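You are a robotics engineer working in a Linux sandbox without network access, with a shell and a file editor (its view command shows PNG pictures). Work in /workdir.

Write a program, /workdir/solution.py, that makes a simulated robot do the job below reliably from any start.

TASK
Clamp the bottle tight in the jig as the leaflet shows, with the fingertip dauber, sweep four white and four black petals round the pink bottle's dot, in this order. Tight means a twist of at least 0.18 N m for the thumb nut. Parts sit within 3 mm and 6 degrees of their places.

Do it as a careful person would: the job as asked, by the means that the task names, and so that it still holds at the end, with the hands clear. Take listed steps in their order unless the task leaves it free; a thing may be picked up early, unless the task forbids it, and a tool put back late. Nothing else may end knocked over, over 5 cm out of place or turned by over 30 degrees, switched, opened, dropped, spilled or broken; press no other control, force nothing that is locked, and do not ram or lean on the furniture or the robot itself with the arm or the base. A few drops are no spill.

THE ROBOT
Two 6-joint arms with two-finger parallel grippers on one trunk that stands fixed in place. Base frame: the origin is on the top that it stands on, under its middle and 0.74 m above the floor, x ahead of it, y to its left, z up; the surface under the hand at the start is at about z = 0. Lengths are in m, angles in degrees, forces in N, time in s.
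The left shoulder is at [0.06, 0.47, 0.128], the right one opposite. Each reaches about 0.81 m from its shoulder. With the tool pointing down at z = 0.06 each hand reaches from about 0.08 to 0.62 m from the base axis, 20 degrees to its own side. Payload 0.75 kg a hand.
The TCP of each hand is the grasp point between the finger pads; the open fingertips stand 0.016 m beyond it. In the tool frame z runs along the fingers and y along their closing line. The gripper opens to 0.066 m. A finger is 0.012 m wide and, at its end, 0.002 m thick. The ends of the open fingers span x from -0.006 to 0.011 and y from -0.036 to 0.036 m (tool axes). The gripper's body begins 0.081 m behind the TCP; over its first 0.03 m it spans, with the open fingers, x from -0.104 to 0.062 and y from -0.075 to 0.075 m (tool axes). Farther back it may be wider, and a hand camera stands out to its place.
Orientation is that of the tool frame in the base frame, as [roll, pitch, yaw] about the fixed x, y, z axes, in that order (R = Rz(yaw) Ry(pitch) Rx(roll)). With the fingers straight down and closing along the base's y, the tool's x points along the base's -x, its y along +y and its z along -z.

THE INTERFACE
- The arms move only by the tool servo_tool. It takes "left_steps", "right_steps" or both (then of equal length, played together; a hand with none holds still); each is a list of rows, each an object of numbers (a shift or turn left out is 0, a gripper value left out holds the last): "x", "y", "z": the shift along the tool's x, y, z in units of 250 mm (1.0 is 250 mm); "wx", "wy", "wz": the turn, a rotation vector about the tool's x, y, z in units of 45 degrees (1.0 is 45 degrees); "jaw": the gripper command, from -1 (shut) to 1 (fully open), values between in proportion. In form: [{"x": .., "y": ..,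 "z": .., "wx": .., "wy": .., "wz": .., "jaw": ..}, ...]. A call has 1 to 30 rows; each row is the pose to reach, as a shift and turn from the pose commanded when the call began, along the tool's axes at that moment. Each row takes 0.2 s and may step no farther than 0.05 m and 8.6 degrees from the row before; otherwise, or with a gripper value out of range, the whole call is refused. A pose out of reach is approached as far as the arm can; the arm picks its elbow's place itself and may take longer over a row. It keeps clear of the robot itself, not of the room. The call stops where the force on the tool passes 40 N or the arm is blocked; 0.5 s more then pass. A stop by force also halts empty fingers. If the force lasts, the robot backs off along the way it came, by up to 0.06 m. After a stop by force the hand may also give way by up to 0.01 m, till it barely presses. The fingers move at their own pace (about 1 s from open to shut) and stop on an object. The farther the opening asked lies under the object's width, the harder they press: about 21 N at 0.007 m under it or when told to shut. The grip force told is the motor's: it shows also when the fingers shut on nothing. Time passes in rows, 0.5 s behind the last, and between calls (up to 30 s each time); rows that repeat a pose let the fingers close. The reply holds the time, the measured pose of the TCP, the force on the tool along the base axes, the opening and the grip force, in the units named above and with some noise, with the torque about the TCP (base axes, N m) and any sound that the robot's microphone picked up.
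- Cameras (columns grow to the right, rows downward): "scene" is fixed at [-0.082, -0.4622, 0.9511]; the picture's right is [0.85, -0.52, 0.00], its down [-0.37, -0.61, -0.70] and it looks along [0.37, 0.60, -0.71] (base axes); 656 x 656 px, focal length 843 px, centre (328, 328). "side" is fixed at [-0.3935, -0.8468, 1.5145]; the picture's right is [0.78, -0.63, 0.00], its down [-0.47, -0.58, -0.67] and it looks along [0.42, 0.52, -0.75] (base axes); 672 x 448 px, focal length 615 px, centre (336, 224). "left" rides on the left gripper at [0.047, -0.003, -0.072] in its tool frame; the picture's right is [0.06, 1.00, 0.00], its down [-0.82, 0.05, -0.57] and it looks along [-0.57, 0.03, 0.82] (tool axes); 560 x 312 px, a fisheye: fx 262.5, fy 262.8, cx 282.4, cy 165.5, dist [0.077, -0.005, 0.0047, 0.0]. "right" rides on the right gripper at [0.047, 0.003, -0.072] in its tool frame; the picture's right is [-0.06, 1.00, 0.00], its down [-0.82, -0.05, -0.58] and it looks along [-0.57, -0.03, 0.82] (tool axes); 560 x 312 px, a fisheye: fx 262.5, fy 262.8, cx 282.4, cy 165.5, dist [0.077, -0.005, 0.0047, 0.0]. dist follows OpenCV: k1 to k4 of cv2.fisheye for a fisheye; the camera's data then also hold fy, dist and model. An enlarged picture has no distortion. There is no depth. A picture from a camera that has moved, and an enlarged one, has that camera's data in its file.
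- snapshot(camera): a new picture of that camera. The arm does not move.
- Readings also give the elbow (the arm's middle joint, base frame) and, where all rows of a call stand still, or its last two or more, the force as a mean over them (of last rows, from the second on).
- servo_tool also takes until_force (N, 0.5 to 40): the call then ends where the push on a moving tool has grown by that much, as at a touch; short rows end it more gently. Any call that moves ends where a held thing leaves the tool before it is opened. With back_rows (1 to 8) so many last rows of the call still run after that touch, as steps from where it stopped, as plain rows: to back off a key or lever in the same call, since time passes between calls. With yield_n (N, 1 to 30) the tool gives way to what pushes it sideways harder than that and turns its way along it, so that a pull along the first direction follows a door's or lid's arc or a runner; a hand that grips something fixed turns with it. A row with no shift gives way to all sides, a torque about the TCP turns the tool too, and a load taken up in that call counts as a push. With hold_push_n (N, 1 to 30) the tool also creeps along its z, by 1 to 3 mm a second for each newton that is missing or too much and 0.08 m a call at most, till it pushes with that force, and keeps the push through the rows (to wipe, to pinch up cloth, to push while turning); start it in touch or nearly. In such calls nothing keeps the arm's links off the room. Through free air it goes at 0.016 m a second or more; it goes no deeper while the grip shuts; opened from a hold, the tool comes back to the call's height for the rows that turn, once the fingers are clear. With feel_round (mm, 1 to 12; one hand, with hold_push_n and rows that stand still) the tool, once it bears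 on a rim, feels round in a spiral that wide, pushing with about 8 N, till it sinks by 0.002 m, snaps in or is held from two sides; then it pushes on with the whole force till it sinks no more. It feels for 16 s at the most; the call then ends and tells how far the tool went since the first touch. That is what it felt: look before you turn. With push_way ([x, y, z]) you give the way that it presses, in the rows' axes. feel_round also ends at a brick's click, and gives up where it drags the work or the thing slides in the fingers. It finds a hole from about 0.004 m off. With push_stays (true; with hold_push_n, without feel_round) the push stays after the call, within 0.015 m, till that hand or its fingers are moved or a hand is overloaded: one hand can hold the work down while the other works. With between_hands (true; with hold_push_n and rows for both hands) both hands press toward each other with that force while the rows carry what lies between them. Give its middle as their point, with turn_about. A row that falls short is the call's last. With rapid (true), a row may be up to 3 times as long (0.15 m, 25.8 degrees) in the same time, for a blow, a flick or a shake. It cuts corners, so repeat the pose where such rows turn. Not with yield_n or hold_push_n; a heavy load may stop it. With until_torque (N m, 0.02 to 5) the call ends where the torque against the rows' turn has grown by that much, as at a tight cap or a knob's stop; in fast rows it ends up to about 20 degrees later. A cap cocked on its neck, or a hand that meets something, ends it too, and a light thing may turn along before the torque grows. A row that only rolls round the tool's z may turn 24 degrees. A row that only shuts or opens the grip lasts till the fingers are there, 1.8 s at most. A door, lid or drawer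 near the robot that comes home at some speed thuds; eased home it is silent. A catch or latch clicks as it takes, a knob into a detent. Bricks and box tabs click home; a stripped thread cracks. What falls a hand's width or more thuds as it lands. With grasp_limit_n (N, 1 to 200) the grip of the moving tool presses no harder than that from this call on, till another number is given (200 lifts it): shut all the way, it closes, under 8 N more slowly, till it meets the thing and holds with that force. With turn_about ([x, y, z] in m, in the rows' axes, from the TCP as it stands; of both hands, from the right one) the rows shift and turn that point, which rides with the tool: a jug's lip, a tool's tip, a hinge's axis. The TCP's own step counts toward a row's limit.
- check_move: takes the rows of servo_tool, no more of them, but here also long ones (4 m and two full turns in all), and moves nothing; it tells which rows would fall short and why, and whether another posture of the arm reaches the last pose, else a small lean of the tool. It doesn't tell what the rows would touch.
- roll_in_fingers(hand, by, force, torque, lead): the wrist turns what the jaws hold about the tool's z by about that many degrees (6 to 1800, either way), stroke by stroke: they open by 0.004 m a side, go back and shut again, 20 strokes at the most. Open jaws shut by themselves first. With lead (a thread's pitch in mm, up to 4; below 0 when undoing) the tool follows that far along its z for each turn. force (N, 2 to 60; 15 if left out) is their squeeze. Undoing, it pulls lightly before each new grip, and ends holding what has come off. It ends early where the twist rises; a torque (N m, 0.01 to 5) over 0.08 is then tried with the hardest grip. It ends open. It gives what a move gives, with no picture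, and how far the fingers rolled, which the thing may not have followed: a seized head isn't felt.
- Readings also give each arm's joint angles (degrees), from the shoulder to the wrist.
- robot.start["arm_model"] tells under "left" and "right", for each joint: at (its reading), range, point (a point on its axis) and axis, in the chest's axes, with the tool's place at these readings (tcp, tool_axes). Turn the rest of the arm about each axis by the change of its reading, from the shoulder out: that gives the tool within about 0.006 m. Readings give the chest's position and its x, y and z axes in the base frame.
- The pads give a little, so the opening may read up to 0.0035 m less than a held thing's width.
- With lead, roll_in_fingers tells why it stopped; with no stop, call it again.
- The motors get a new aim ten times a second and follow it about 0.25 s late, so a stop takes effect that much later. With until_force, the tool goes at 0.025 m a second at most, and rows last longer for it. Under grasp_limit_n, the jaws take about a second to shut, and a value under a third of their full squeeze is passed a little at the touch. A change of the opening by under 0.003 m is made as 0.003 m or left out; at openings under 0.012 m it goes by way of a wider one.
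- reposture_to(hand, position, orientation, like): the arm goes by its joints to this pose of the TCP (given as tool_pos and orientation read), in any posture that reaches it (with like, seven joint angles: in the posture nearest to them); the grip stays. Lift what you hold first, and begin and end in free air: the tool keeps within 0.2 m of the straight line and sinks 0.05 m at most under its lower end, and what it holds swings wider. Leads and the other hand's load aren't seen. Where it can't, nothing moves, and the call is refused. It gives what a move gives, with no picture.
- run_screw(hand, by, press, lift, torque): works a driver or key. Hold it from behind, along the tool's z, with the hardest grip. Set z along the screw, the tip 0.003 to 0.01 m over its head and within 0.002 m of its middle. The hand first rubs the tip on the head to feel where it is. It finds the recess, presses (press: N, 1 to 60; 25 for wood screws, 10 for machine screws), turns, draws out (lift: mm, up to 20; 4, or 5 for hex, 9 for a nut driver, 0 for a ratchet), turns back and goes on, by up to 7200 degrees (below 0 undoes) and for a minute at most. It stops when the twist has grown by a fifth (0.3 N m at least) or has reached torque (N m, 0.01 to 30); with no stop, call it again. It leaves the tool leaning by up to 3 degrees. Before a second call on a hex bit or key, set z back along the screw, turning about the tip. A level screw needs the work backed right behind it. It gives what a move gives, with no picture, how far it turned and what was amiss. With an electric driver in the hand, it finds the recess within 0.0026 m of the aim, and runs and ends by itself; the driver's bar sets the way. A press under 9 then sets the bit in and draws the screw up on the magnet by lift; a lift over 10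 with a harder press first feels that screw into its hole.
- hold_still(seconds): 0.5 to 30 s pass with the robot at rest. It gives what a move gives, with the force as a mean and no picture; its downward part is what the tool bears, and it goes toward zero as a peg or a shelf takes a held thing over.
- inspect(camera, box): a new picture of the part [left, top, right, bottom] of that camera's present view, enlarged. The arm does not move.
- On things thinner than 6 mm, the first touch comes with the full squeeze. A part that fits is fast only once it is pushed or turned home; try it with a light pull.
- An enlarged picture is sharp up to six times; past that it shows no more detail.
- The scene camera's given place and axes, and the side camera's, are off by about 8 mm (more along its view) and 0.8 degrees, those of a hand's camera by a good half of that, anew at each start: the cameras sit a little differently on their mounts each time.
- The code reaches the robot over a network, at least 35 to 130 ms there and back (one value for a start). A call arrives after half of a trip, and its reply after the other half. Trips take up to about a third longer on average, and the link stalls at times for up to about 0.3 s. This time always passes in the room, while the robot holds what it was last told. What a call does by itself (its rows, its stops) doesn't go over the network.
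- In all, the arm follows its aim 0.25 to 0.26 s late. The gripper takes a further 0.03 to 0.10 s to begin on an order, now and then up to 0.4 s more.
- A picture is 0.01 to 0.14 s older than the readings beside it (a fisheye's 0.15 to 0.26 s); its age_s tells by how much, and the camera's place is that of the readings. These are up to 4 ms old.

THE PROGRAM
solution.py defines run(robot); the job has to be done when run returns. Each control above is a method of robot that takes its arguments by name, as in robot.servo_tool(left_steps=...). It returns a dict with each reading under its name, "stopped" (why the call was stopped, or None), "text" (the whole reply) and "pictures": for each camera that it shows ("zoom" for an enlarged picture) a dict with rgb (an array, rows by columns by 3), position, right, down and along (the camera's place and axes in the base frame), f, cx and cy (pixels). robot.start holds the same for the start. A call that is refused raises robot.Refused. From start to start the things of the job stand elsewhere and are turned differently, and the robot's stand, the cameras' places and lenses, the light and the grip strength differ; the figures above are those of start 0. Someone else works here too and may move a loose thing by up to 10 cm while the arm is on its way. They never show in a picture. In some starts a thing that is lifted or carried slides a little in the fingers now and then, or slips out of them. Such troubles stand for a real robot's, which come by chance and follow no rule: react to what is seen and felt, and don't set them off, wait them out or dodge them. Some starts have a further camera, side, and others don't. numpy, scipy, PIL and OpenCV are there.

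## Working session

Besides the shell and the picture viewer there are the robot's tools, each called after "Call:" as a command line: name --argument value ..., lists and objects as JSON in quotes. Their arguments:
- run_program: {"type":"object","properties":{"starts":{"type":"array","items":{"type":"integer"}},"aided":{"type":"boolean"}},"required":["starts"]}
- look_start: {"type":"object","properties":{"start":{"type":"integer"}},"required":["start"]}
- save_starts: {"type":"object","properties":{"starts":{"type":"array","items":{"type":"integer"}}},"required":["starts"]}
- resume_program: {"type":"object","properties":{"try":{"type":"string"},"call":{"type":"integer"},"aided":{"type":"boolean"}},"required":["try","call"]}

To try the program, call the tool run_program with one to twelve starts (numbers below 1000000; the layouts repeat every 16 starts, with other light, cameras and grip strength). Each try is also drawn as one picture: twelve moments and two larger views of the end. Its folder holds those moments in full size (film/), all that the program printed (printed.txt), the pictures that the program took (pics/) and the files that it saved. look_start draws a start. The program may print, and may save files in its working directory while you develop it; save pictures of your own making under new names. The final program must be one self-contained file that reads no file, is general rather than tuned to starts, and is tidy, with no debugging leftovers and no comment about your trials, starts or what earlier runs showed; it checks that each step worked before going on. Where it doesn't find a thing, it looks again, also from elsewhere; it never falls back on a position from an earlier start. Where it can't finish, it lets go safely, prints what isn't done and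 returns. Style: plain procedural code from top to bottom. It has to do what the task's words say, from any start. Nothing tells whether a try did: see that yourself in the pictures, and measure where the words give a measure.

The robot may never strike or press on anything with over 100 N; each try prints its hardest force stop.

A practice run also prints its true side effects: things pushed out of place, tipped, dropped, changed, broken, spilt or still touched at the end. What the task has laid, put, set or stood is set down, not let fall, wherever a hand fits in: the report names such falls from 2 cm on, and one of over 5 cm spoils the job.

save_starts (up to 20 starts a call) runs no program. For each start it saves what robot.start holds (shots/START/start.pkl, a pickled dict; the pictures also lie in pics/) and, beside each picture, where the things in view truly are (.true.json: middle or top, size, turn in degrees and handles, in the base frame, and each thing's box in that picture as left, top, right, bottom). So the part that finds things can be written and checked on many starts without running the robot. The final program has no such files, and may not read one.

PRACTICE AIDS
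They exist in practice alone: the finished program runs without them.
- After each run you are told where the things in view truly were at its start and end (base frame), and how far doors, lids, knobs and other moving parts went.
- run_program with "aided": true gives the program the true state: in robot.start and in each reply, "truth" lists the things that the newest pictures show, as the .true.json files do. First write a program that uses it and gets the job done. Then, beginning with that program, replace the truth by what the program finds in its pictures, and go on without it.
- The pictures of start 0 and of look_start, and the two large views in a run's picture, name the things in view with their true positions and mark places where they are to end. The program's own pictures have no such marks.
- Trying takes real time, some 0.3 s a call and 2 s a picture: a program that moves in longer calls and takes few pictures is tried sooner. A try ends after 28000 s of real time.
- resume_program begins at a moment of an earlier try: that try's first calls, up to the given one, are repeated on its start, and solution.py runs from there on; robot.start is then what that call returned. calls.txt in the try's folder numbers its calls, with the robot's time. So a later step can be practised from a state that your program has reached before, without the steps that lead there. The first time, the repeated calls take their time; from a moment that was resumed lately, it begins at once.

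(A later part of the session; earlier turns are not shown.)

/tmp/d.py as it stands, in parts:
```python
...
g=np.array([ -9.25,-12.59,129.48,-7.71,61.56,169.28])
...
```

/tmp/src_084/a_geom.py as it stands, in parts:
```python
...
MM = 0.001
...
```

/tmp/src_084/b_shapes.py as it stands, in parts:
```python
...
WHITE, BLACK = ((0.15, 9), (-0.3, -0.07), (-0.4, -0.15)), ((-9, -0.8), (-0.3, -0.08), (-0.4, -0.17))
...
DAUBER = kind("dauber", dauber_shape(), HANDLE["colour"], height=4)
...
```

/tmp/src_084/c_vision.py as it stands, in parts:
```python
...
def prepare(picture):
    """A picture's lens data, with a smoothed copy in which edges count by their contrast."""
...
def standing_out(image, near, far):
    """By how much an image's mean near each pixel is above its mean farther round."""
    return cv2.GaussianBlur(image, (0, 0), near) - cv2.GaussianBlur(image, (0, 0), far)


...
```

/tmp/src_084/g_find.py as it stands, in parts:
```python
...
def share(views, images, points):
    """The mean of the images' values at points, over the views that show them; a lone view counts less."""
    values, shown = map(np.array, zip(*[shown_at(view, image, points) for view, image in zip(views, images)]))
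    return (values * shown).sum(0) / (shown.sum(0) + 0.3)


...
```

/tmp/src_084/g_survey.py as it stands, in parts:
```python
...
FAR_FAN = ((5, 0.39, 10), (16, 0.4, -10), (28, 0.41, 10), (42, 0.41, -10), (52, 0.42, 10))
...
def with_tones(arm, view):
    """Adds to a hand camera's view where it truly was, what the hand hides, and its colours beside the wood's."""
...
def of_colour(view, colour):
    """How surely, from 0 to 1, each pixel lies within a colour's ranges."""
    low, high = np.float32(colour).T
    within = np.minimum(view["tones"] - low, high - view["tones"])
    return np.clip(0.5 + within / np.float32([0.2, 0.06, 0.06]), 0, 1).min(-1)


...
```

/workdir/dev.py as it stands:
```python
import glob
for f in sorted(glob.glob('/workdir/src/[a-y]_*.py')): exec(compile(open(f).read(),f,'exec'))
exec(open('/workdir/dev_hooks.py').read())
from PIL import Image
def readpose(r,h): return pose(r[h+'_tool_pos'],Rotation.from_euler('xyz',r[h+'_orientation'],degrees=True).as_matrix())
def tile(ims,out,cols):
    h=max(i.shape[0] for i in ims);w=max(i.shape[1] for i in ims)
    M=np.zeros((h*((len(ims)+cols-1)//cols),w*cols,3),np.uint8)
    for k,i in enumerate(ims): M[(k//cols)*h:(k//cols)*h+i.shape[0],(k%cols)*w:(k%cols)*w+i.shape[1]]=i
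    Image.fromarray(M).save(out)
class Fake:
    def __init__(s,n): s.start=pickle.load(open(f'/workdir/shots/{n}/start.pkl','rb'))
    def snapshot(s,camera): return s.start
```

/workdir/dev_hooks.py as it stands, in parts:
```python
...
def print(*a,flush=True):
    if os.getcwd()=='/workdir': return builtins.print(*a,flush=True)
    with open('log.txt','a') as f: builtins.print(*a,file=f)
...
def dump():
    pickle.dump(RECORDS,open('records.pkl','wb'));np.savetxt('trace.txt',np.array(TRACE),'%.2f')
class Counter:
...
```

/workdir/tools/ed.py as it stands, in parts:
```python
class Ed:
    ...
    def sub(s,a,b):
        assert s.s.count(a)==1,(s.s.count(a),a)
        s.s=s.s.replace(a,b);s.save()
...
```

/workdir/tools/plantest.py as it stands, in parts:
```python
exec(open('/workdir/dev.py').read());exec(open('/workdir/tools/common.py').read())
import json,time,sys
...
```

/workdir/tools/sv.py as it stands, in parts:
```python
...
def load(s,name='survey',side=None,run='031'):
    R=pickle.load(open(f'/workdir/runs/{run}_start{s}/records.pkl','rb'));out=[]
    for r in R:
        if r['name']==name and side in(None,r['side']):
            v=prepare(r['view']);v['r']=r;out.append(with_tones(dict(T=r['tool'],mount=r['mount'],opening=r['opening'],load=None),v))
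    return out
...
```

```bash
cd /workdir; cat dev_hooks.py; sed -n 1,140p src/k_main.py; python3 - <<'E'
import pickle
R=pickle.load(open('runs/085_start1365/records.pkl','rb'))
from collections import Counter
print(Counter(r['tag'] if 'tag' in r else r.get('name') for r in R)); print({k:type(v) for k,v in R[-1].items()})
E
```

```text
import pickle
np.set_printoptions(precision=2,suppress=True,linewidth=200)
TRACE=[];RECORDS=[];KEPT=[0]
import builtins,os
def print(*a,flush=True):
    if os.getcwd()=='/workdir': return builtins.print(*a,flush=True)
    with open('log.txt','a') as f: builtins.print(*a,file=f)
def debug(*a): print(*a)
def show(v): return np.r_[v[:3]/MM,v[3:]/DEG]
def gap(A,B): return show(to_vector(inv(A)@B))
def draw(view,camera,things,blockers=(),scale=2,col=(255,0,0)):
    im=cv2.resize(view['rgb'],None,fx=scale,fy=scale,interpolation=cv2.INTER_CUBIC)
    for t in things:
        e=visible_edges(view,camera,t,list(things)+list(blockers))
        if not len(e): continue
        px,n=traces(view,inv(camera)@t['pose'],e)
        o,s=nearest_steps(view,px,n,2,t["shape"].get("tint"))
        for p,oo,ss in zip((px+0.5)*scale-0.5,o,s):
            cv2.circle(im,(int(round(p[0]*16)),int(round(p[1]*16))),12,(0,255,0) if abs(oo)<1.2 and ss>0.055 else col,-1,cv2.LINE_AA,4)
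    return im
def keep(name,view,camera,things,blockers=()):
    KEPT[0]+=1
    cv2.imwrite('k%03d_%s.jpg'%(KEPT[0],name),draw(view,camera,things,blockers,2 if view.get('model')=='fisheye' else 1)[...,::-1])
    print('   [k%03d]'%KEPT[0])
def record(name,arm,view,**more):
    RECORDS.append(dict(name=name,side=arm['side'],view={k:x for k,x in view.items() if k not in("image","tones","open","blockers")},tool=hand_pose(arm),mount=arm['mount'],angles=arm['angles'],read=arm['read'],opening=arm['opening'],errors=arm['errors'],**more))
def dump():
    pickle.dump(RECORDS,open('records.pkl','wb'));np.savetxt('trace.txt',np.array(TRACE),'%.2f')
class Counter:
    def __init__(s,r): s.r=r; s.n=0; s.start=r.start; s.Refused=r.Refused
    def __getattr__(s,k):
        f=getattr(s.r,k)
        def g(**kw):
            s.n+=1; return f(**kw)
        return g
def save_state(name,robot,**state):
    def strip(o):
        return {k:(None if k in('robot','reply') else v) for k,v in o.items()} if isinstance(o,dict) and 'robot' in o else o
    pickle.dump({'n':robot.n,**{k:strip(v) for k,v in state.items()}},open('state_%s.pkl'%name,'wb'))
    print('STATE',name,'after call',robot.n,flush=True)
def load_state(path,robot):
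    st=pickle.load(open(path,'rb'));kinds={k['name']:k for k in(SADDLE,STOP,REST,BOTTLE,BAR,NUT,HOLDER,HANDLE)}
    robot.n=st.get('n',273)
    for v in st.values():
        if isinstance(v,dict) and 'robot' in v: v['robot']=robot;note(v,robot.hold_still(seconds=0.5))
    for p in st['room']['parts']:
        p['kind']=kinds.get(p['kind']['name'],p['kind']);p['shape']=p['kind']['shape']
    return st
def refresh(room):
    room['jig']['shape']=jig_shape()
    for f in room['fixtures']+room['walls']: f['shape'].setdefault('tint',None)
STATE={}
def mark(step,arguments,attempt):
    robot=STATE['robot'];k=STATE['k']=STATE.get('k',0)+1
    name=step.__name__+''.join(' '+(a['name'] if isinstance(a,dict) and 'name' in a else str(a) if isinstance(a,(str,int,float)) or (isinstance(a,tuple) and not isinstance(a[0],tuple)) else '') for a in arguments)
    print('=====',k,name,'attempt',attempt,'call',robot.n,'t',max(STATE[s]['reply']['t'] for s in('left','right')))
    def strip(o): return {k:(None if k in('robot','reply') else v) for k,v in o.items()}
    pickle.dump({'n':robot.n,'left':strip(STATE['left']),'right':strip(STATE['right']),'room':STATE['room']},open('state_%02d.pkl'%k,'wb'))
def finish(robot):
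    print('===== END call',robot.n,'t',max(STATE[s]['reply']['t'] for s in('left','right')));dump()
def resume(robot,path):
    robot=Counter(robot);st=pickle.load(open(path,'rb'))
    kinds={(k['name'],len(k['skin'])):k for k in(SADDLE,STOP,REST,BOTTLE,BAR,NUT,HOLDER,HANDLE,DAUBER)}
    robot.n=st['n']
    for s in('left','right'): st[s]['robot']=robot
    reply=robot.hold_still(seconds=0.5)
    for s in('left','right'): note(st[s],reply)
    for p in st['room']['parts']:
        p['kind']=kinds.get((p['kind']['name'],len(p['kind']['skin'])),NUT);p['shape']=p['kind']['shape']
    for t in [st['room']['jig']]: t.setdefault('doubt',np.zeros((6,6)))
    STATE.update(robot=robot,left=st['left'],right=st['right'],room=st['room'])
    return robot,st['left'],st['right'],st['room']

# ---------------------------------------------------------------- the job

# For each arm: where it looks from, and what it looks for.
DUTIES = {"left": (NEAR_FAN + FAR_FAN[::-1], ((BOTTLE, 1), (STOP, 2), (SADDLE, 2), (BAR, 1), (REST, 1), (NUT, 2))),
          "right": (FAR_FAN, ((HANDLE, 1),))}
# Petals: the paint, the distance from the dot in mm, and the angles at which the arc starts and ends.
PETALS = [("white", 15.3, *ends) for ends in ((-5, 95), (185, 85), (175, 275), (5, -95))]
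PETALS += [("black", 13.3, *ends) for ends in ((-50, 50), (130, 230), (140, 40), (220, 320))]


def get_clear(arm, room):
    """After a failed step: finds out whether the hand still holds its part, and draws it away from the work."""
    note(arm, arm["robot"].hold_still(seconds=1.0))
    if arm["load"] and arm["opening"] < EMPTY:
        lost, arm["load"] = arm["load"], None
        astray = np.linalg.norm((hand_pose(arm) @ arm["grip"] - lost["pose"])[:2, 3]) > 0.02
        if lost["kind"] is DAUBER or (astray and lost["kind"] is not BOTTLE):
            forget(room, lost)
    if arm["load"]:
        glide(arm, shift(z=0.015) @ hand_pose(arm), 5)
        sight_load(arm, room, snapshot(arm))
    else:
        set_opening(arm, max(arm["opening"] + 10, 30), 3)
        if hand_pose(arm)[2, 3] < 0.17:
            glide(arm, hand_pose(arm) @ shift(z=-0.03), 8)
    rise_clear(arm, room)


def persist(arm, room, step, *arguments):
    """Does a step; where it fails, gets clear, looks over the table again and starts it anew."""
    for attempt in range(6):
        try:
            if attempt:
                get_clear(arm, room)
                if not arm["load"] and room["walls"]:
                    find_loose(arm, room, *DUTIES[arm["side"]], upset=True)
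            mark(step, arguments, attempt)
            return step(arm, room, *arguments)
        except Failed as failure:
            print("Trouble:", failure)
            trouble = failure
    raise trouble


def put_down(arm, room):
    """Ends an arm's work safely: stands whatever it holds on the table, and goes home."""
    get_clear(arm, room)
    if arm["load"]:
        if arm["load"]["kind"] is DAUBER:
            put_dauber_back(arm, room)
        elif arm["load"]["kind"] is BOTTLE:
            lay_bottle(arm, room)
        else:
            set_aside(arm, room)
    go_home(arm, room)


def survey(left, right, room):
    """Calibrates both arms on the jig, and finds the walls, the rack and the loose parts."""
    persist(right, room, calibrate_on_jig)
    views = persist(right, room, look_round, DUTIES["right"][0])
    persist(right, room, go_home)
    persist(left, room, calibrate_on_jig)
    left_views = persist(left, room, look_round, DUTIES["left"][0])
    room["walls"] = find_walls(left_views + views)
    room["racks"] = find_rack(left, room, left_views)
    persist(left, room, find_loose, *DUTIES["left"], left_views)


def find_tools(arm, room):
    """Finds the dauber and the paints on the palette."""
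    views = find_loose(arm, room, *DUTIES["right"])
    room["paints"] = find_paints(views, arm["foot"] + [0.35, 0.2, 0], 0.35)
    if not room["paints"]:
        room["paints"] = find_paints(look_round(arm, room, FAR_FAN, -10), arm["foot"] + [0.35, 0.2, 0], 0.35)
    if not room["paints"]:
        raise Failed("the palette is not found")


def run(robot):
    robot = Counter(robot)
    left, right = new_arm(robot, "left"), new_arm(robot, "right")
    room = {"jig": None, "racks": [], "parts": [], "walls": [],
            "paints": None, "dot": None, "touches": [], "unswept": {}}
    STATE.update(robot=robot, left=left, right=right, room=room)
    to_do = ["saddles", "end stops", "neck rest", "bottle", "clamp bar", "thumb nuts", "white petals", "black petals",
             "dauber back in its block"]
    arm = None
    try:
        room["jig"] = find_jig(robot)
        survey(left, right, room)
        arm = left
        for y in (-105, -15):
            persist(arm, room, fit_part, SADDLE, (0, y, SLOT_FLOOR), 12)
        to_do.remove("saddles")
        for y in (-154, 154):
            persist(arm, room, fit_part, STOP, (0, y, SLOT_FLOOR), 12)
        to_do.remove("end stops")
        persist(arm, room, fit_part, REST, (0, 90, PLATE), 105)
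        to_do.remove("neck rest")
        persist(arm, room, fit_bottle)
        to_do.remove("bottle")
        persist(arm, room, fit_part, BAR, (0, 90, 92), 31)
        to_do.remove("clamp bar")
        nuts = []
        for x, y in STUDS[::-1]:
            nuts.append(persist(arm, room, fit_part, NUT, (x, y, 113), 10))
            persist(arm, room, fasten, nuts[-1])
        persist(arm, room, fasten, nuts[0])
        to_do.remove("thumb nuts")
        persist(arm, room, go_home)

        arm = right
        persist(arm, room, find_tools)
        for paint in ("white", "black"):
            for petal in PETALS:
                if petal[0] == paint and not any(persist(arm, room, paint_petal, *petal) for _ in range(2)):
                    print("A %s petal is swept, but hardly shows." % paint)
            to_do.remove(paint + " petals")
        persist(arm, room, put_dauber_back)
        to_do.remove("dauber back in its block")
        persist(arm, room, go_home)
        print("The bottle is clamped and the petals are painted.")
    except Failed as failure:
        print("Stopped: %s. Not done: %s." % (failure, ", ".join(to_do) or "going home"))
        for _ in range(3 if arm else 0):
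            try:
                put_down(arm, room)
                break
            except Failed as further:
                print("Trouble:", further)
    finally:
        finish(robot)
Counter({'survey': 20, 'w': 16, 'calib': 14, 'pal': 12, 'laid': 2, 'd': 1})
{'name': <class 'str'>, 'side': <class 'str'>, 'view': <class 'dict'>, 'tool': <class 'numpy.ndarray'>, 'mount': <class 'numpy.ndarray'>, 'angles': <class 'numpy.ndarray'>, 'read': <class 'numpy.ndarray'>, 'opening': <class 'float'>, 'errors': <class 'numpy.ndarray'>, 'dot': <class 'numpy.ndarray'>, 'grip': <class 'numpy.ndarray'>}
```

```bash
cd /workdir; grep -n "def snapshot" -A22 src/*.py | cut -d- -f3- ; grep -n "def own_blockers" -A16 src/*.py | cut -d- -f3-; grep -n "def new_view\|def prepared\|def view_of" -A14 src/*.py | cut -d- -f3-; grep -n "^WHITE\|^BLACK" src/*.py; grep -n "def hand_pose" -A5 src/*.py
```

```text
src/f_look.py:12:def snapshot(arm):
    return prepare(arm["robot"].snapshot(camera=arm["side"])["pictures"][arm["side"]])


def enlarged(arm, wide, points, margin=12):
    """An enlarged picture of the part of the hand camera's view that holds these points."""
    pixels = project(wide, carry(inv(hand_pose(arm) @ arm["mount"]), points))
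    rows, columns = wide["rgb"].shape[:2]
    low, high = (np.clip(end, 0, [columns, rows]) for end in (pixels.min(0), pixels.max(0)))
    half = np.clip((high - low).max() / 2 + margin, 50, 150)
    middle = np.clip((low + high) / 2, half, [columns - half, rows - half])
    box = [int(value) for value in np.r_[middle - half, middle + half]]
    return prepare(arm["robot"].inspect(camera=arm["side"], box=box)["pictures"]["zoom"])


def own_blockers(arm, tool):
    """What hides the view from the hand itself: the fingers, and what they hold."""
    blockers = [placed(shape([], finger_solids(arm["opening"], 1.0)), tool)]
    if arm["load"]:
        blockers.append(placed(arm["load"]["shape"], tool @ arm["grip"]))
    return blockers


src/f_look.py:27:def own_blockers(arm, tool):
    """What hides the view from the hand itself: the fingers, and what they hold."""
    blockers = [placed(shape([], finger_solids(arm["opening"], 1.0)), tool)]
    if arm["load"]:
        blockers.append(placed(arm["load"]["shape"], tool @ arm["grip"]))
    return blockers


def find_mount(arm):
    """Finds the camera's place on the hand from how it sees the open and half-open fingers."""
    told = None
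    for opening in (FULL_OPENING, 36.0, FULL_OPENING):
        set_opening(arm, opening, 4)
        wide = snapshot(arm)
        fingers = placed(shape(finger_edges(arm["opening"]), []), np.eye(4))
        if told is None:
            told, doubt = inv(arm["read"]) @ wide["told"], np.diag(spread(np.array([4, 4, 6]), 0.35) ** 2)
src/b_shapes.py:195:WHITE, BLACK = ((0.15, 9), (-0.3, -0.07), (-0.4, -0.15)), ((-9, -0.8), (-0.3, -0.08), (-0.4, -0.17))
src/d_arm.py:76:def hand_pose(arm):
src/d_arm.py-77-    """Where the tool truly is: the reading, corrected by the calibration and by the last look."""
src/d_arm.py-78-    T = warp(arm, arm["angles"], arm["errors"])[0] @ arm["read"]
src/d_arm.py-79-    return pose(T[:3, 3] + arm["fix"][:3], Rotation.from_rotvec(arm["fix"][3:]).as_matrix() @ T[:3, :3])
src/d_arm.py-80-
src/d_arm.py-81-
```

```bash
cd /workdir; mkdir -p /tmp/pal; cat src/[a-y]_*.py dev_hooks.py tools/common.py > /tmp/pal/dev.py; cat > /tmp/pal/chk.py <<'E'
import sys,glob,pickle; sys.path.insert(0,'/tmp/pal')
import dev; from dev import *
from multiprocessing import Pool
dev.debug=lambda *a:None
def allpairs(views,middle,reach):
    x, y = np.meshgrid(*[np.arange(-reach, reach, MM) + centre for centre in middle[:2]])
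    cells, peaks = np.stack([x, y, np.full_like(x, 12 * MM)], -1), []
    for colour, radius in ((WHITE, 9.5), (BLACK, 7)):
        seen = share(views, [of_colour(view, colour) for view in views], cells)
        round_spot = standing_out(seen, 0.6 * radius, 1.2 * radius)
        tops = (round_spot == cv2.dilate(round_spot, np.ones((11, 11)))) & (round_spot > 0.05)
        peaks.append(list(zip(round_spot[tops], cells[tops])))
    return sorted([(float(white * black),float(white),float(black),a,b) for (white, a), (black, b) in product(*peaks) if 0.044 < np.linalg.norm(a - b) < 0.058],key=lambda p:-p[0])
def one(f):
    R=pickle.load(open(f,'rb')); out=[]
    for r in R:
        if r['name']!='pal' or 'grip' not in r: continue
        dev.hand_pose=lambda arm:r['tool']
        arm=dict(mount=r['mount'],opening=r['opening'],load=dict(shape=DAUBER['shape']),grip=r['grip'])
        v=with_tones(arm,prepare({**r['view'],'position':r['view'].get('position')})) if 'position' in r['view'] else None
        out.append(allpairs([v],np.array([0.436,-0.225,0]),0.13))
    return f,out
if __name__=='__main__':
    fs=[f for f in sorted(glob.glob('/workdir/runs/0[678]*/records.pkl')) if f>'/workdir/runs/065']
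    print(pickle.load(open(fs[-1],'rb'))[-1]['view'].keys())
    res=Pool(4).map(one,fs); pickle.dump(res,open('/tmp/pal/res.pkl','wb'))
E
grep -n "def prepare" -A16 src/*.py | cut -d- -f3-; nproc; timeout 500 python3 /tmp/pal/chk.py 2>&1 | tail -5
```

```text
src/c_vision.py:4:def prepare(picture):
    """A picture's lens data, with a smoothed copy in which edges count by their contrast."""
    view = dict(picture)
    view["image"] = cv2.GaussianBlur(np.log(picture["rgb"].astype(np.float32) + 20), (0, 0), 0.7)
    view["told"] = pose(picture["position"],
                        Rotation.from_matrix(np.c_[picture["right"], picture["down"], picture["along"]]).as_matrix())
    view["camera"], view["open"] = view["told"], np.ones(picture["rgb"].shape[:2], np.uint8)
    return view


def project(view, points):
    """Pixels of points given in the camera's frame."""
    x, y, z = points[..., 0], points[..., 1], points[..., 2]
    if view.get("model") == "fisheye":
        r = np.maximum(np.hypot(x, y), 1e-9)
        angle = np.minimum(np.arctan2(r, z), 1.5)
        scale = angle * np.polyval(np.r_[view["dist"][::-1], 1], angle ** 2) / r
2
dict_keys(['position', 'right', 'down', 'along', 'f', 'cx', 'cy', 'fy', 'dist', 'model', 'age_s', 'rgb', 'told', 'camera', 'doubt'])
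```

```bash
cd /workdir; python3 - <<'E'
import pickle,numpy as np
res=pickle.load(open('/tmp/pal/res.pkl','rb'))
T=[];F=[]
for f,out in res:
    good=[p[0] for p in out if p and p[0][0]>0.07]
    if not out: continue
    W=np.median([g[3] for g in good],0) if good else None
    tt=[];ff=[]
    for ps in out:
        if not ps: tt.append(0); continue
        b=ps[0]; tt.append(b[0]); T.append(b[:3])
        oth=[p for p in ps if np.linalg.norm(p[3]-b[3])+np.linalg.norm(p[4]-b[4])>0.012]
        ff.append(oth[0][0] if oth else 0)
        if b[0]<0.07: print('   low',f.split('/')[-2],np.round(b[:3],3),np.round(b[3][:2]*1e3),np.round(b[4][:2]*1e3),'median white',np.round(W[:2]*1e3))
    F+=ff
    print(f.split('/')[-2],'best min %.3f'%min(tt),'second max %.3f'%max(ff))
T=np.array(T);print(np.percentile(T,[0,1,5,50,100],axis=0).round(3)); print(np.percentile(F,[50,90,99,100]).round(3))
E
```

```text
065_start44 best min 0.096 second max 0.000
065_start45 best min 0.102 second max 0.027
065_start46 best min 0.097 second max 0.000
065_start49 best min 0.099 second max 0.027
065_start52 best min 0.100 second max 0.016
065_start53 best min 0.079 second max 0.026
065_start55 best min 0.095 second max 0.004
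065_start56 best min 0.074 second max 0.000
   low 065_start57 [0.07  0.341 0.204] [ 419. -304.] [ 444. -257.] median white [ 418. -304.]
065_start57 best min 0.070 second max 0.000
065_start58 best min 0.104 second max 0.000
065_start59 best min 0.100 second max 0.000
071_start104 best min 0.088 second max 0.021
071_start106 best min 0.107 second max 0.014
071_start107 best min 0.103 second max 0.000
071_start116 best min 0.098 second max 0.032
071_start159 best min 0.104 second max 0.000
071_start161 best min 0.098 second max 0.000
071_start164 best min 0.094 second max 0.017
071_start176 best min 0.094 second max 0.000
071_start45 best min 0.099 second max 0.030
071_start54 best min 0.101 second max 0.000
071_start55 best min 0.095 second max 0.000
071_start60 best min 0.098 second max 0.025
074_start106 best min 0.107 second max 0.010
074_start107 best min 0.104 second max 0.000
074_start116 best min 0.097 second max 0.028
074_start159 best min 0.104 second max 0.000
074_start200 best min 0.087 second max 0.032
   low 074_start201 [0.057 0.341 0.168] [ 413. -284.] [ 439. -237.] median white [ 416. -283.]
   low 074_start201 [0.049 0.337 0.144] [ 413. -284.] [ 439. -237.] median white [ 416. -283.]
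   low 074_start201 [0.046 0.337 0.138] [ 414. -284.] [ 440. -236.] median white [ 416. -283.]
   low 074_start201 [0.052 0.335 0.154] [ 415. -283.] [ 441. -236.] median white [ 416. -283.]
   low 074_start201 [0.05  0.337 0.148] [ 416. -283.] [ 441. -235.] median white [ 416. -283.]
   low 074_start201 [0.05  0.337 0.148] [ 416. -282.] [ 443. -235.] median white [ 416. -283.]
   low 074_start201 [0.044 0.336 0.132] [ 416. -282.] [ 443. -235.] median white [ 416. -283.]
   low 074_start201 [0.052 0.336 0.155] [ 417. -281.] [ 444. -234.] median white [ 416. -283.]
074_start201 best min 0.044 second max 0.000
074_start202 best min 0.106 second max 0.042
074_start203 best min 0.102 second max 0.023
083_start1042 best min 0.107 second max 0.000
083_start1178 best min 0.104 second max 0.000
083_start203 best min 0.101 second max 0.021
083_start60 best min 0.099 second max 0.026
   low 085_start1365 [0.07  0.34  0.204] [ 440. -249.] [ 443. -204.] median white [ 437. -253.]
085_start1365 best min 0.070 second max 0.000
[[0.044 0.269 0.132]
 [0.05  0.321 0.148]
 [0.073 0.323 0.214]
 [0.102 0.335 0.305]
 [0.113 0.349 0.332]]
[0.    0.024 0.032 0.042]
```

```bash
cd /workdir; cat > /tmp/pal/show.py <<'E'
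import sys,pickle; sys.path.insert(0,'/tmp/pal')
import dev; from dev import *
rows=[]
for f,ks in (('085_start1365',(0,6,11)),('074_start201',(1,2,3)),('065_start57',(1,4,7))):
    R=[r for r in pickle.load(open('/workdir/runs/%s/records.pkl'%f,'rb')) if r['name']=='pal']
    ims=[];ms=[]
    for k in ks:
        r=R[k]; dev.hand_pose=lambda arm:r['tool']
        arm=dict(mount=r['mount'],opening=r['opening'],load=dict(shape=DAUBER['shape']),grip=r['grip'])
        v=with_tones(arm,prepare(r['view']))
        ims.append(v['rgb']); m=np.stack([of_colour(v,BLACK),of_colour(v,WHITE),1-v['open']*1.0],-1); ms.append(np.uint8(m*255))
    rows+= [np.hstack(ims),np.hstack(ms)]
cv2.imwrite('/tmp/v/pal.png',np.vstack(rows)[...,::-1])
E
python3 /tmp/pal/show.py
```

```text
(no output)
```

View /tmp/v/pal.png

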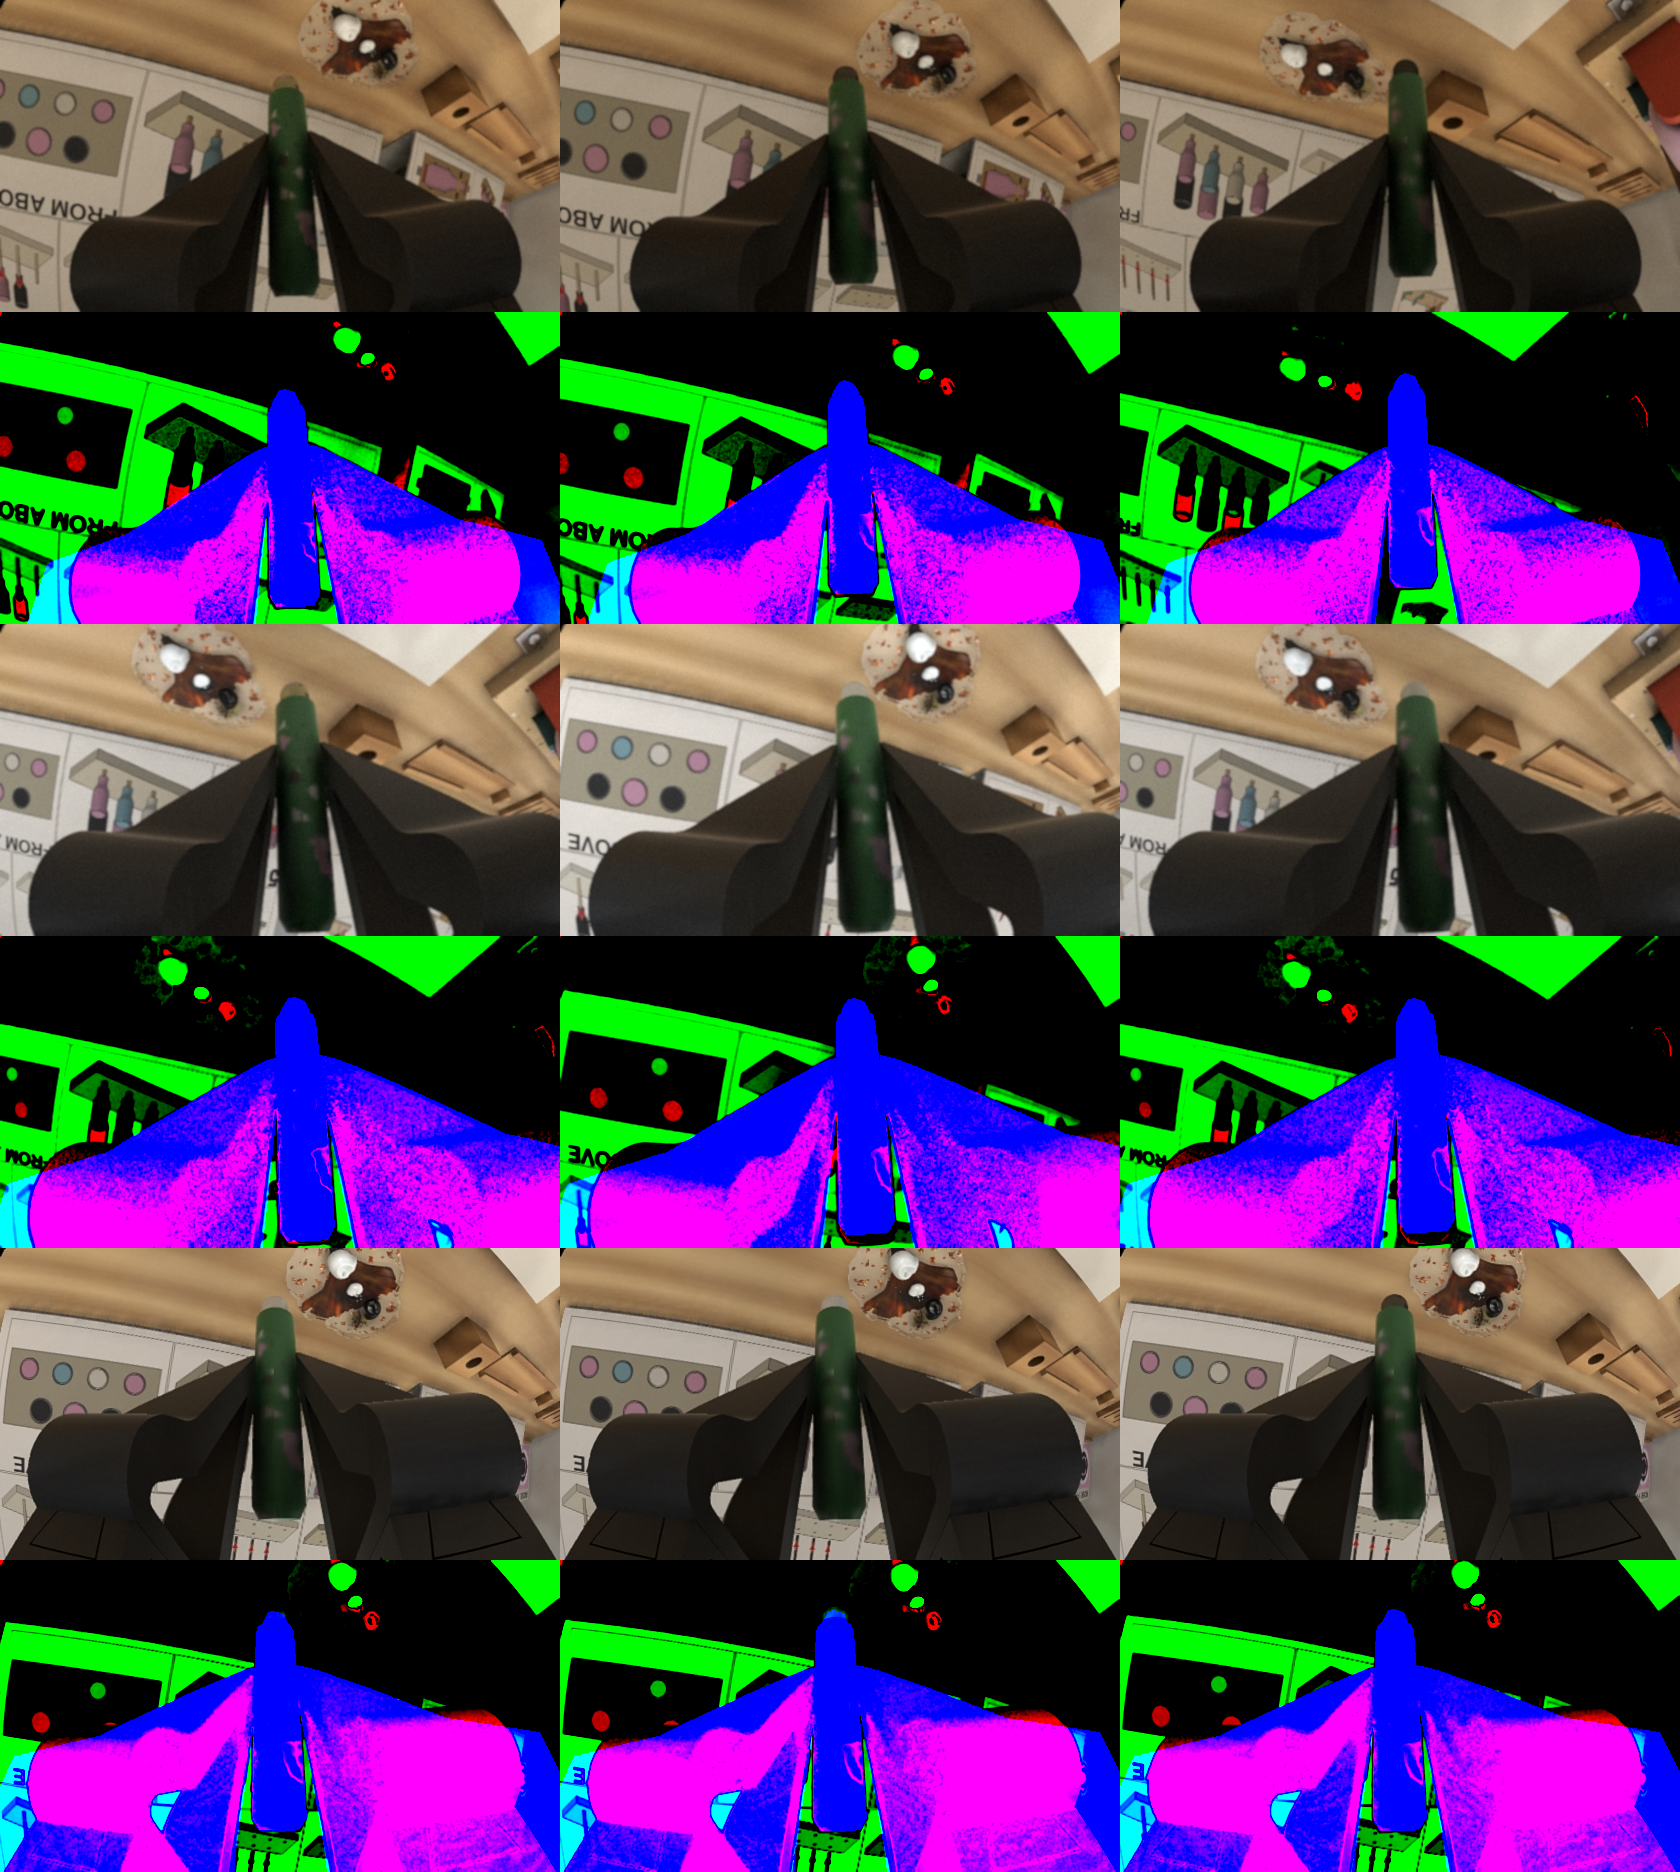

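```bash
cd /workdir; cat > /tmp/pal/chk2.py <<'E'
import sys,glob,pickle; sys.path.insert(0,'/tmp/pal')
import dev; from dev import *
from multiprocessing import Pool
dev.debug=lambda *a:None
KS=(0,5,7,9)
def allpairs(views,middle,reach):
    x, y = np.meshgrid(*[np.arange(-reach, reach, MM) + centre for centre in middle[:2]])
    cells = np.stack([x, y, np.full_like(x, 12 * MM)], -1)
    S=[share(views, [of_colour(view, colour) for view in views], cells) for colour in (WHITE,BLACK)]
    out={}
    for k in KS:
        peaks=[]
        for seen, radius in zip(S,(9.5,7)):
            if k and radius==7: seen=cv2.morphologyEx(seen,cv2.MORPH_CLOSE,np.ones((k,k)))
            round_spot = standing_out(seen, 0.6 * radius, 1.2 * radius)
            tops = (round_spot == cv2.dilate(round_spot, np.ones((11, 11)))) & (round_spot > 0.08)
            peaks.append(list(zip(round_spot[tops], cells[tops])))
        out[k]=sorted([(float(white * black),float(white),float(black),a,b) for (white, a), (black, b) in product(*peaks) if 0.040 < np.linalg.norm(a - b) < 0.062],key=lambda p:-p[0])
    return out
def one(f):
    R=pickle.load(open(f,'rb')); out=[]
    for r in R:
        if r['name']!='pal' or 'grip' not in r: continue
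        dev.hand_pose=lambda arm:r['tool']
        arm=dict(mount=r['mount'],opening=r['opening'],load=dict(shape=DAUBER['shape']),grip=r['grip'])
        v=with_tones(arm,prepare(r['view']))
        out.append(allpairs([v],np.array([0.436,-0.225,0]),0.13))
    return f,out
if __name__=='__main__':
    fs=[f for f in sorted(glob.glob('/workdir/runs/0[678]*/records.pkl')) if f>'/workdir/runs/065']
    res=Pool(2).map(one,fs)
    for k in KS:
        B=[];F=[];D=[]
        for f,out in res:
            d=[]
            for o in out:
                ps=o[k]
                if not ps: B.append(0);continue
                b=ps[0];B.append(b[0]);d.append(np.linalg.norm(b[3]-b[4])*1e3)
                oth=[p for p in ps if np.linalg.norm(p[3]-b[3])+np.linalg.norm(p[4]-b[4])>0.012]
                F.append(oth[0][0] if oth else 0)
            D+=d
            if f.split('/')[-2] in('085_start1365','074_start201','065_start57'): print('  ',k,f.split('/')[-2],np.round(d))
        print(k,'best',np.percentile(B,[0,1,5,50]).round(3),'false',np.percentile(F,[90,99,100]).round(3),'dist',np.percentile(D,[0,1,5,50,95,99,100]).round(1))
E
timeout 550 python3 /tmp/pal/chk2.py; grep -h "^dip " runs/085*/log.txt; grep -h "palette" runs/085*/*.txt | head -5
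```

```text
   0 065_start57 [54. 54. 53. 53. 53. 50. 53. 52. 53.]
   0 074_start201 [54. 48. 42. 50. 55. 50. 54. 49. 54. 48. 54. 49. 43. 48. 54. 49.]
   0 085_start1365 [45. 45. 46. 45. 44. 45. 45. 45. 45. 45. 45. 49.]
0 best [0.05 0.05 0.07 0.1 ] false [0.03 0.03 0.04] dist [42.5 45.  46.5 48.5 50.  54.2 54.6]
   5 065_start57 [50. 49. 49. 49. 49. 51. 49. 50. 49.]
   5 074_start201 [50. 49. 47. 50. 50. 50. 48. 50. 49. 49. 50. 49. 46. 49. 47. 49.]
   5 085_start1365 [47. 48. 48. 47. 47. 47. 47. 47. 47. 47. 47. 49.]
5 best [0.07 0.08 0.1  0.11] false [0.03 0.03 0.04] dist [46.1 47.1 47.3 48.8 49.8 50.3 51. ]
   7 065_start57 [50. 49. 49. 49. 49. 51. 49. 50. 49.]
   7 074_start201 [50. 49. 47. 50. 48. 50. 48. 50. 49. 49. 49. 49. 47. 49. 48. 49.]
   7 085_start1365 [47. 48. 48. 47. 47. 47. 47. 47. 47. 47. 47. 49.]
7 best [0.08 0.09 0.1  0.11] false [0.03 0.04 0.05] dist [47.  47.1 47.3 48.8 49.8 50.3 51. ]
   9 065_start57 [50. 48. 49. 49. 49. 51. 49. 50. 49.]
   9 074_start201 [50. 49. 47. 50. 47. 50. 48. 50. 48. 49. 47. 49. 47. 49. 48. 49.]
   9 085_start1365 [47. 47. 48. 47. 46. 47. 47. 47. 47. 47. 46. 49.]
9 best [0.08 0.09 0.1  0.11] false [0.03 0.04 0.05] dist [46.1 47.  47.2 48.5 49.7 50.  51. ]
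dip [ 2.05 -0.66 -0.42]
dip [ 1.49  1.5  -0.78]
dip [ 1.99 -0.51 -0.62]
dip [ 4.2   0.59 -1.07]
dip [ 2.13  1.74 -7.15]
dip [ 2.03  0.77 -6.45]
dip [ 3.44  0.68 -5.62]
dip [ 3.6   1.46 -4.14]
```

```bash
cd /workdir; cat > /tmp/pal/chk3.py <<'E'
import sys,glob,pickle; sys.path.insert(0,'/tmp/pal')
import dev; from dev import *
from multiprocessing import Pool
dev.debug=lambda *a:None
KS=((1,1),(1,7),(1,5))
def allpairs(views,middle,reach):
    x, y = np.meshgrid(*[np.arange(-reach, reach, MM) + centre for centre in middle[:2]])
    cells = np.stack([x, y, np.full_like(x, 12 * MM)], -1)
    S=[share(views, [of_colour(view, colour) for view in views], cells) for colour in (WHITE,BLACK)]
    out={}
    for ks in KS:
        peaks=[]
        for seen, radius,k in zip(S,(9.5,7),ks):
            seen=cv2.morphologyEx(seen,cv2.MORPH_CLOSE,np.ones((k,k)))
            round_spot = standing_out(seen, 0.6 * radius, 1.2 * radius)
            tops = (round_spot == cv2.dilate(round_spot, np.ones((11, 11)))) & (round_spot > 0.08)
            peaks.append(list(zip(round_spot[tops], cells[tops])))
        out[ks]=sorted([(float(white * black),float(white),float(black),a,b) for (white, a), (black, b) in product(*peaks) if 0.044 < np.linalg.norm(a - b) < 0.058],key=lambda p:-p[0])
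    return out
def one(f):
    R=pickle.load(open(f,'rb')); V=[]
    S=[r for r in R if r['name']=='survey' and r['side']=='right']
    n=len(FAR_FAN)
    if len(S)<2*n: return f,None
    for r in S[n:2*n]:
        dev.hand_pose=lambda arm:r['tool']
        arm=dict(mount=r['mount'],opening=r['opening'],load=None)
        V.append(with_tones(arm,prepare(r['view'])))
    return f,allpairs(V,np.array([0.41,-0.27,0]),0.35)
if __name__=='__main__':
    fs=[f for f in sorted(glob.glob('/workdir/runs/0[678]*/records.pkl')) if f>'/workdir/runs/065']
    res=Pool(2).map(one,fs)
    for k in KS:
        B=[];F=[];D=[]
        for f,o in res:
            if not o: continue
            ps=o[k]
            if not ps: B.append(0);continue
            b=ps[0];B.append(b[0]);D.append(np.linalg.norm(b[3]-b[4])*1e3)
            oth=[p for p in ps if np.linalg.norm(p[3]-b[3])+np.linalg.norm(p[4]-b[4])>0.012]
            F.append(oth[0][0] if oth else 0)
        print(k,len(B),'best',np.percentile(B,[0,5,50]).round(3)*100,'false',np.percentile(F,[90,100]).round(3)*100,'dist',np.percentile(D,[0,5,50,95,100]).round(1))
E
timeout 550 python3 /tmp/pal/chk3.py
```

```text
(1, 1) 36 best [10.3 11.3 13.8] false [3.  3.5] dist [50.  50.  51.  51.5 52.1]
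(1, 7) 36 best [10.5 11.9 14. ] false [3.1 3.5] dist [49.8 50.  51.  51.5 52.1]
(1, 5) 36 best [10.5 11.9 14. ] false [3.1 3.5] dist [49.8 50.  51.  51.5 52.1]
```

```bash
cd /workdir; python3 - <<'E'
import sys; sys.path.insert(0,'/workdir/tools')
from ed import Ed
e=Ed('g_survey.py')
e.sub('''    for colour, radius in ((WHITE, 9.5), (BLACK, 7)):
        seen = share(views, [of_colour(view, colour) for view in views], cells)
''','''    for colour, radius, gloss in ((WHITE, 9.5, 1), (BLACK, 7, 7)):
        seen = share(views, [of_colour(view, colour) for view in views], cells)
        seen = cv2.morphologyEx(seen, cv2.MORPH_CLOSE, np.ones((gloss, gloss)))      # fills in a blob's highlight
''')
E
python3 tools/strip.py /tmp/final.py && diff /tmp/final.py /tmp/solution_084.py; cp /tmp/final.py solution.py; cp /tmp/final.py /tmp/solution_086.py; rm -rf /tmp/src_086; cp -r src /tmp/src_086; md5sum solution.py; wc -l solution.py
```

```text
shadows z in shift
shadows x in shift
shadows z in rectangle
shadows z in ring
shadows x in ring
shadows z in plate_edges
shadows x in plate_edges
shadows z in block
shadows x in block
shadows z in slab
shadows x in slab
shadows x in jig_shape
shadows z in stop_shape
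shadows x in stop_shape
shadows x in rest_shape
shadows x in bar_shape
shadows ends in bottle_shape
shadows x in holder_shape
shadows z in project
shadows x in project
shadows ends in hidden
shadows z in finger_solids
shadows x in finger_solids
shadows z in finger_edges
shadows x in finger_edges
shadows tilt in sight_part
shadows z in level
shadows z in find_walls
shadows x in find_walls
shadows tilt in find_posture
shadows z in find_parts
shadows x in find_paints
shadows z in grip_pose
shadows x in grip_pose
shadows z in righting_grips
shadows x in righting_grips
shadows z in plan_grasp
shadows x in plan_grasp
shadows tilt in laid
shadows tilt in lay_bottle
shadows x in run
2377 lines; longest 120 over 130: 0
1313c1313
<     for colour, radius, gloss in ((WHITE, 9.5, 1), (BLACK, 7, 7)):
---
>     for colour, radius in ((WHITE, 9.5), (BLACK, 7)):
1315d1314
<         seen = cv2.morphologyEx(seen, cv2.MORPH_CLOSE, np.ones((gloss, gloss)))      # fills in a blob's highlight
2084c2083
<     while ball(arm)[2] > point[2] - 3 * doubt:
---
>     while ball(arm)[2] > point[2] - doubt - 2 * MM:
a081d86a7acd408236bcbfbcd9f8e56d  solution.py
2376 solution.py
```

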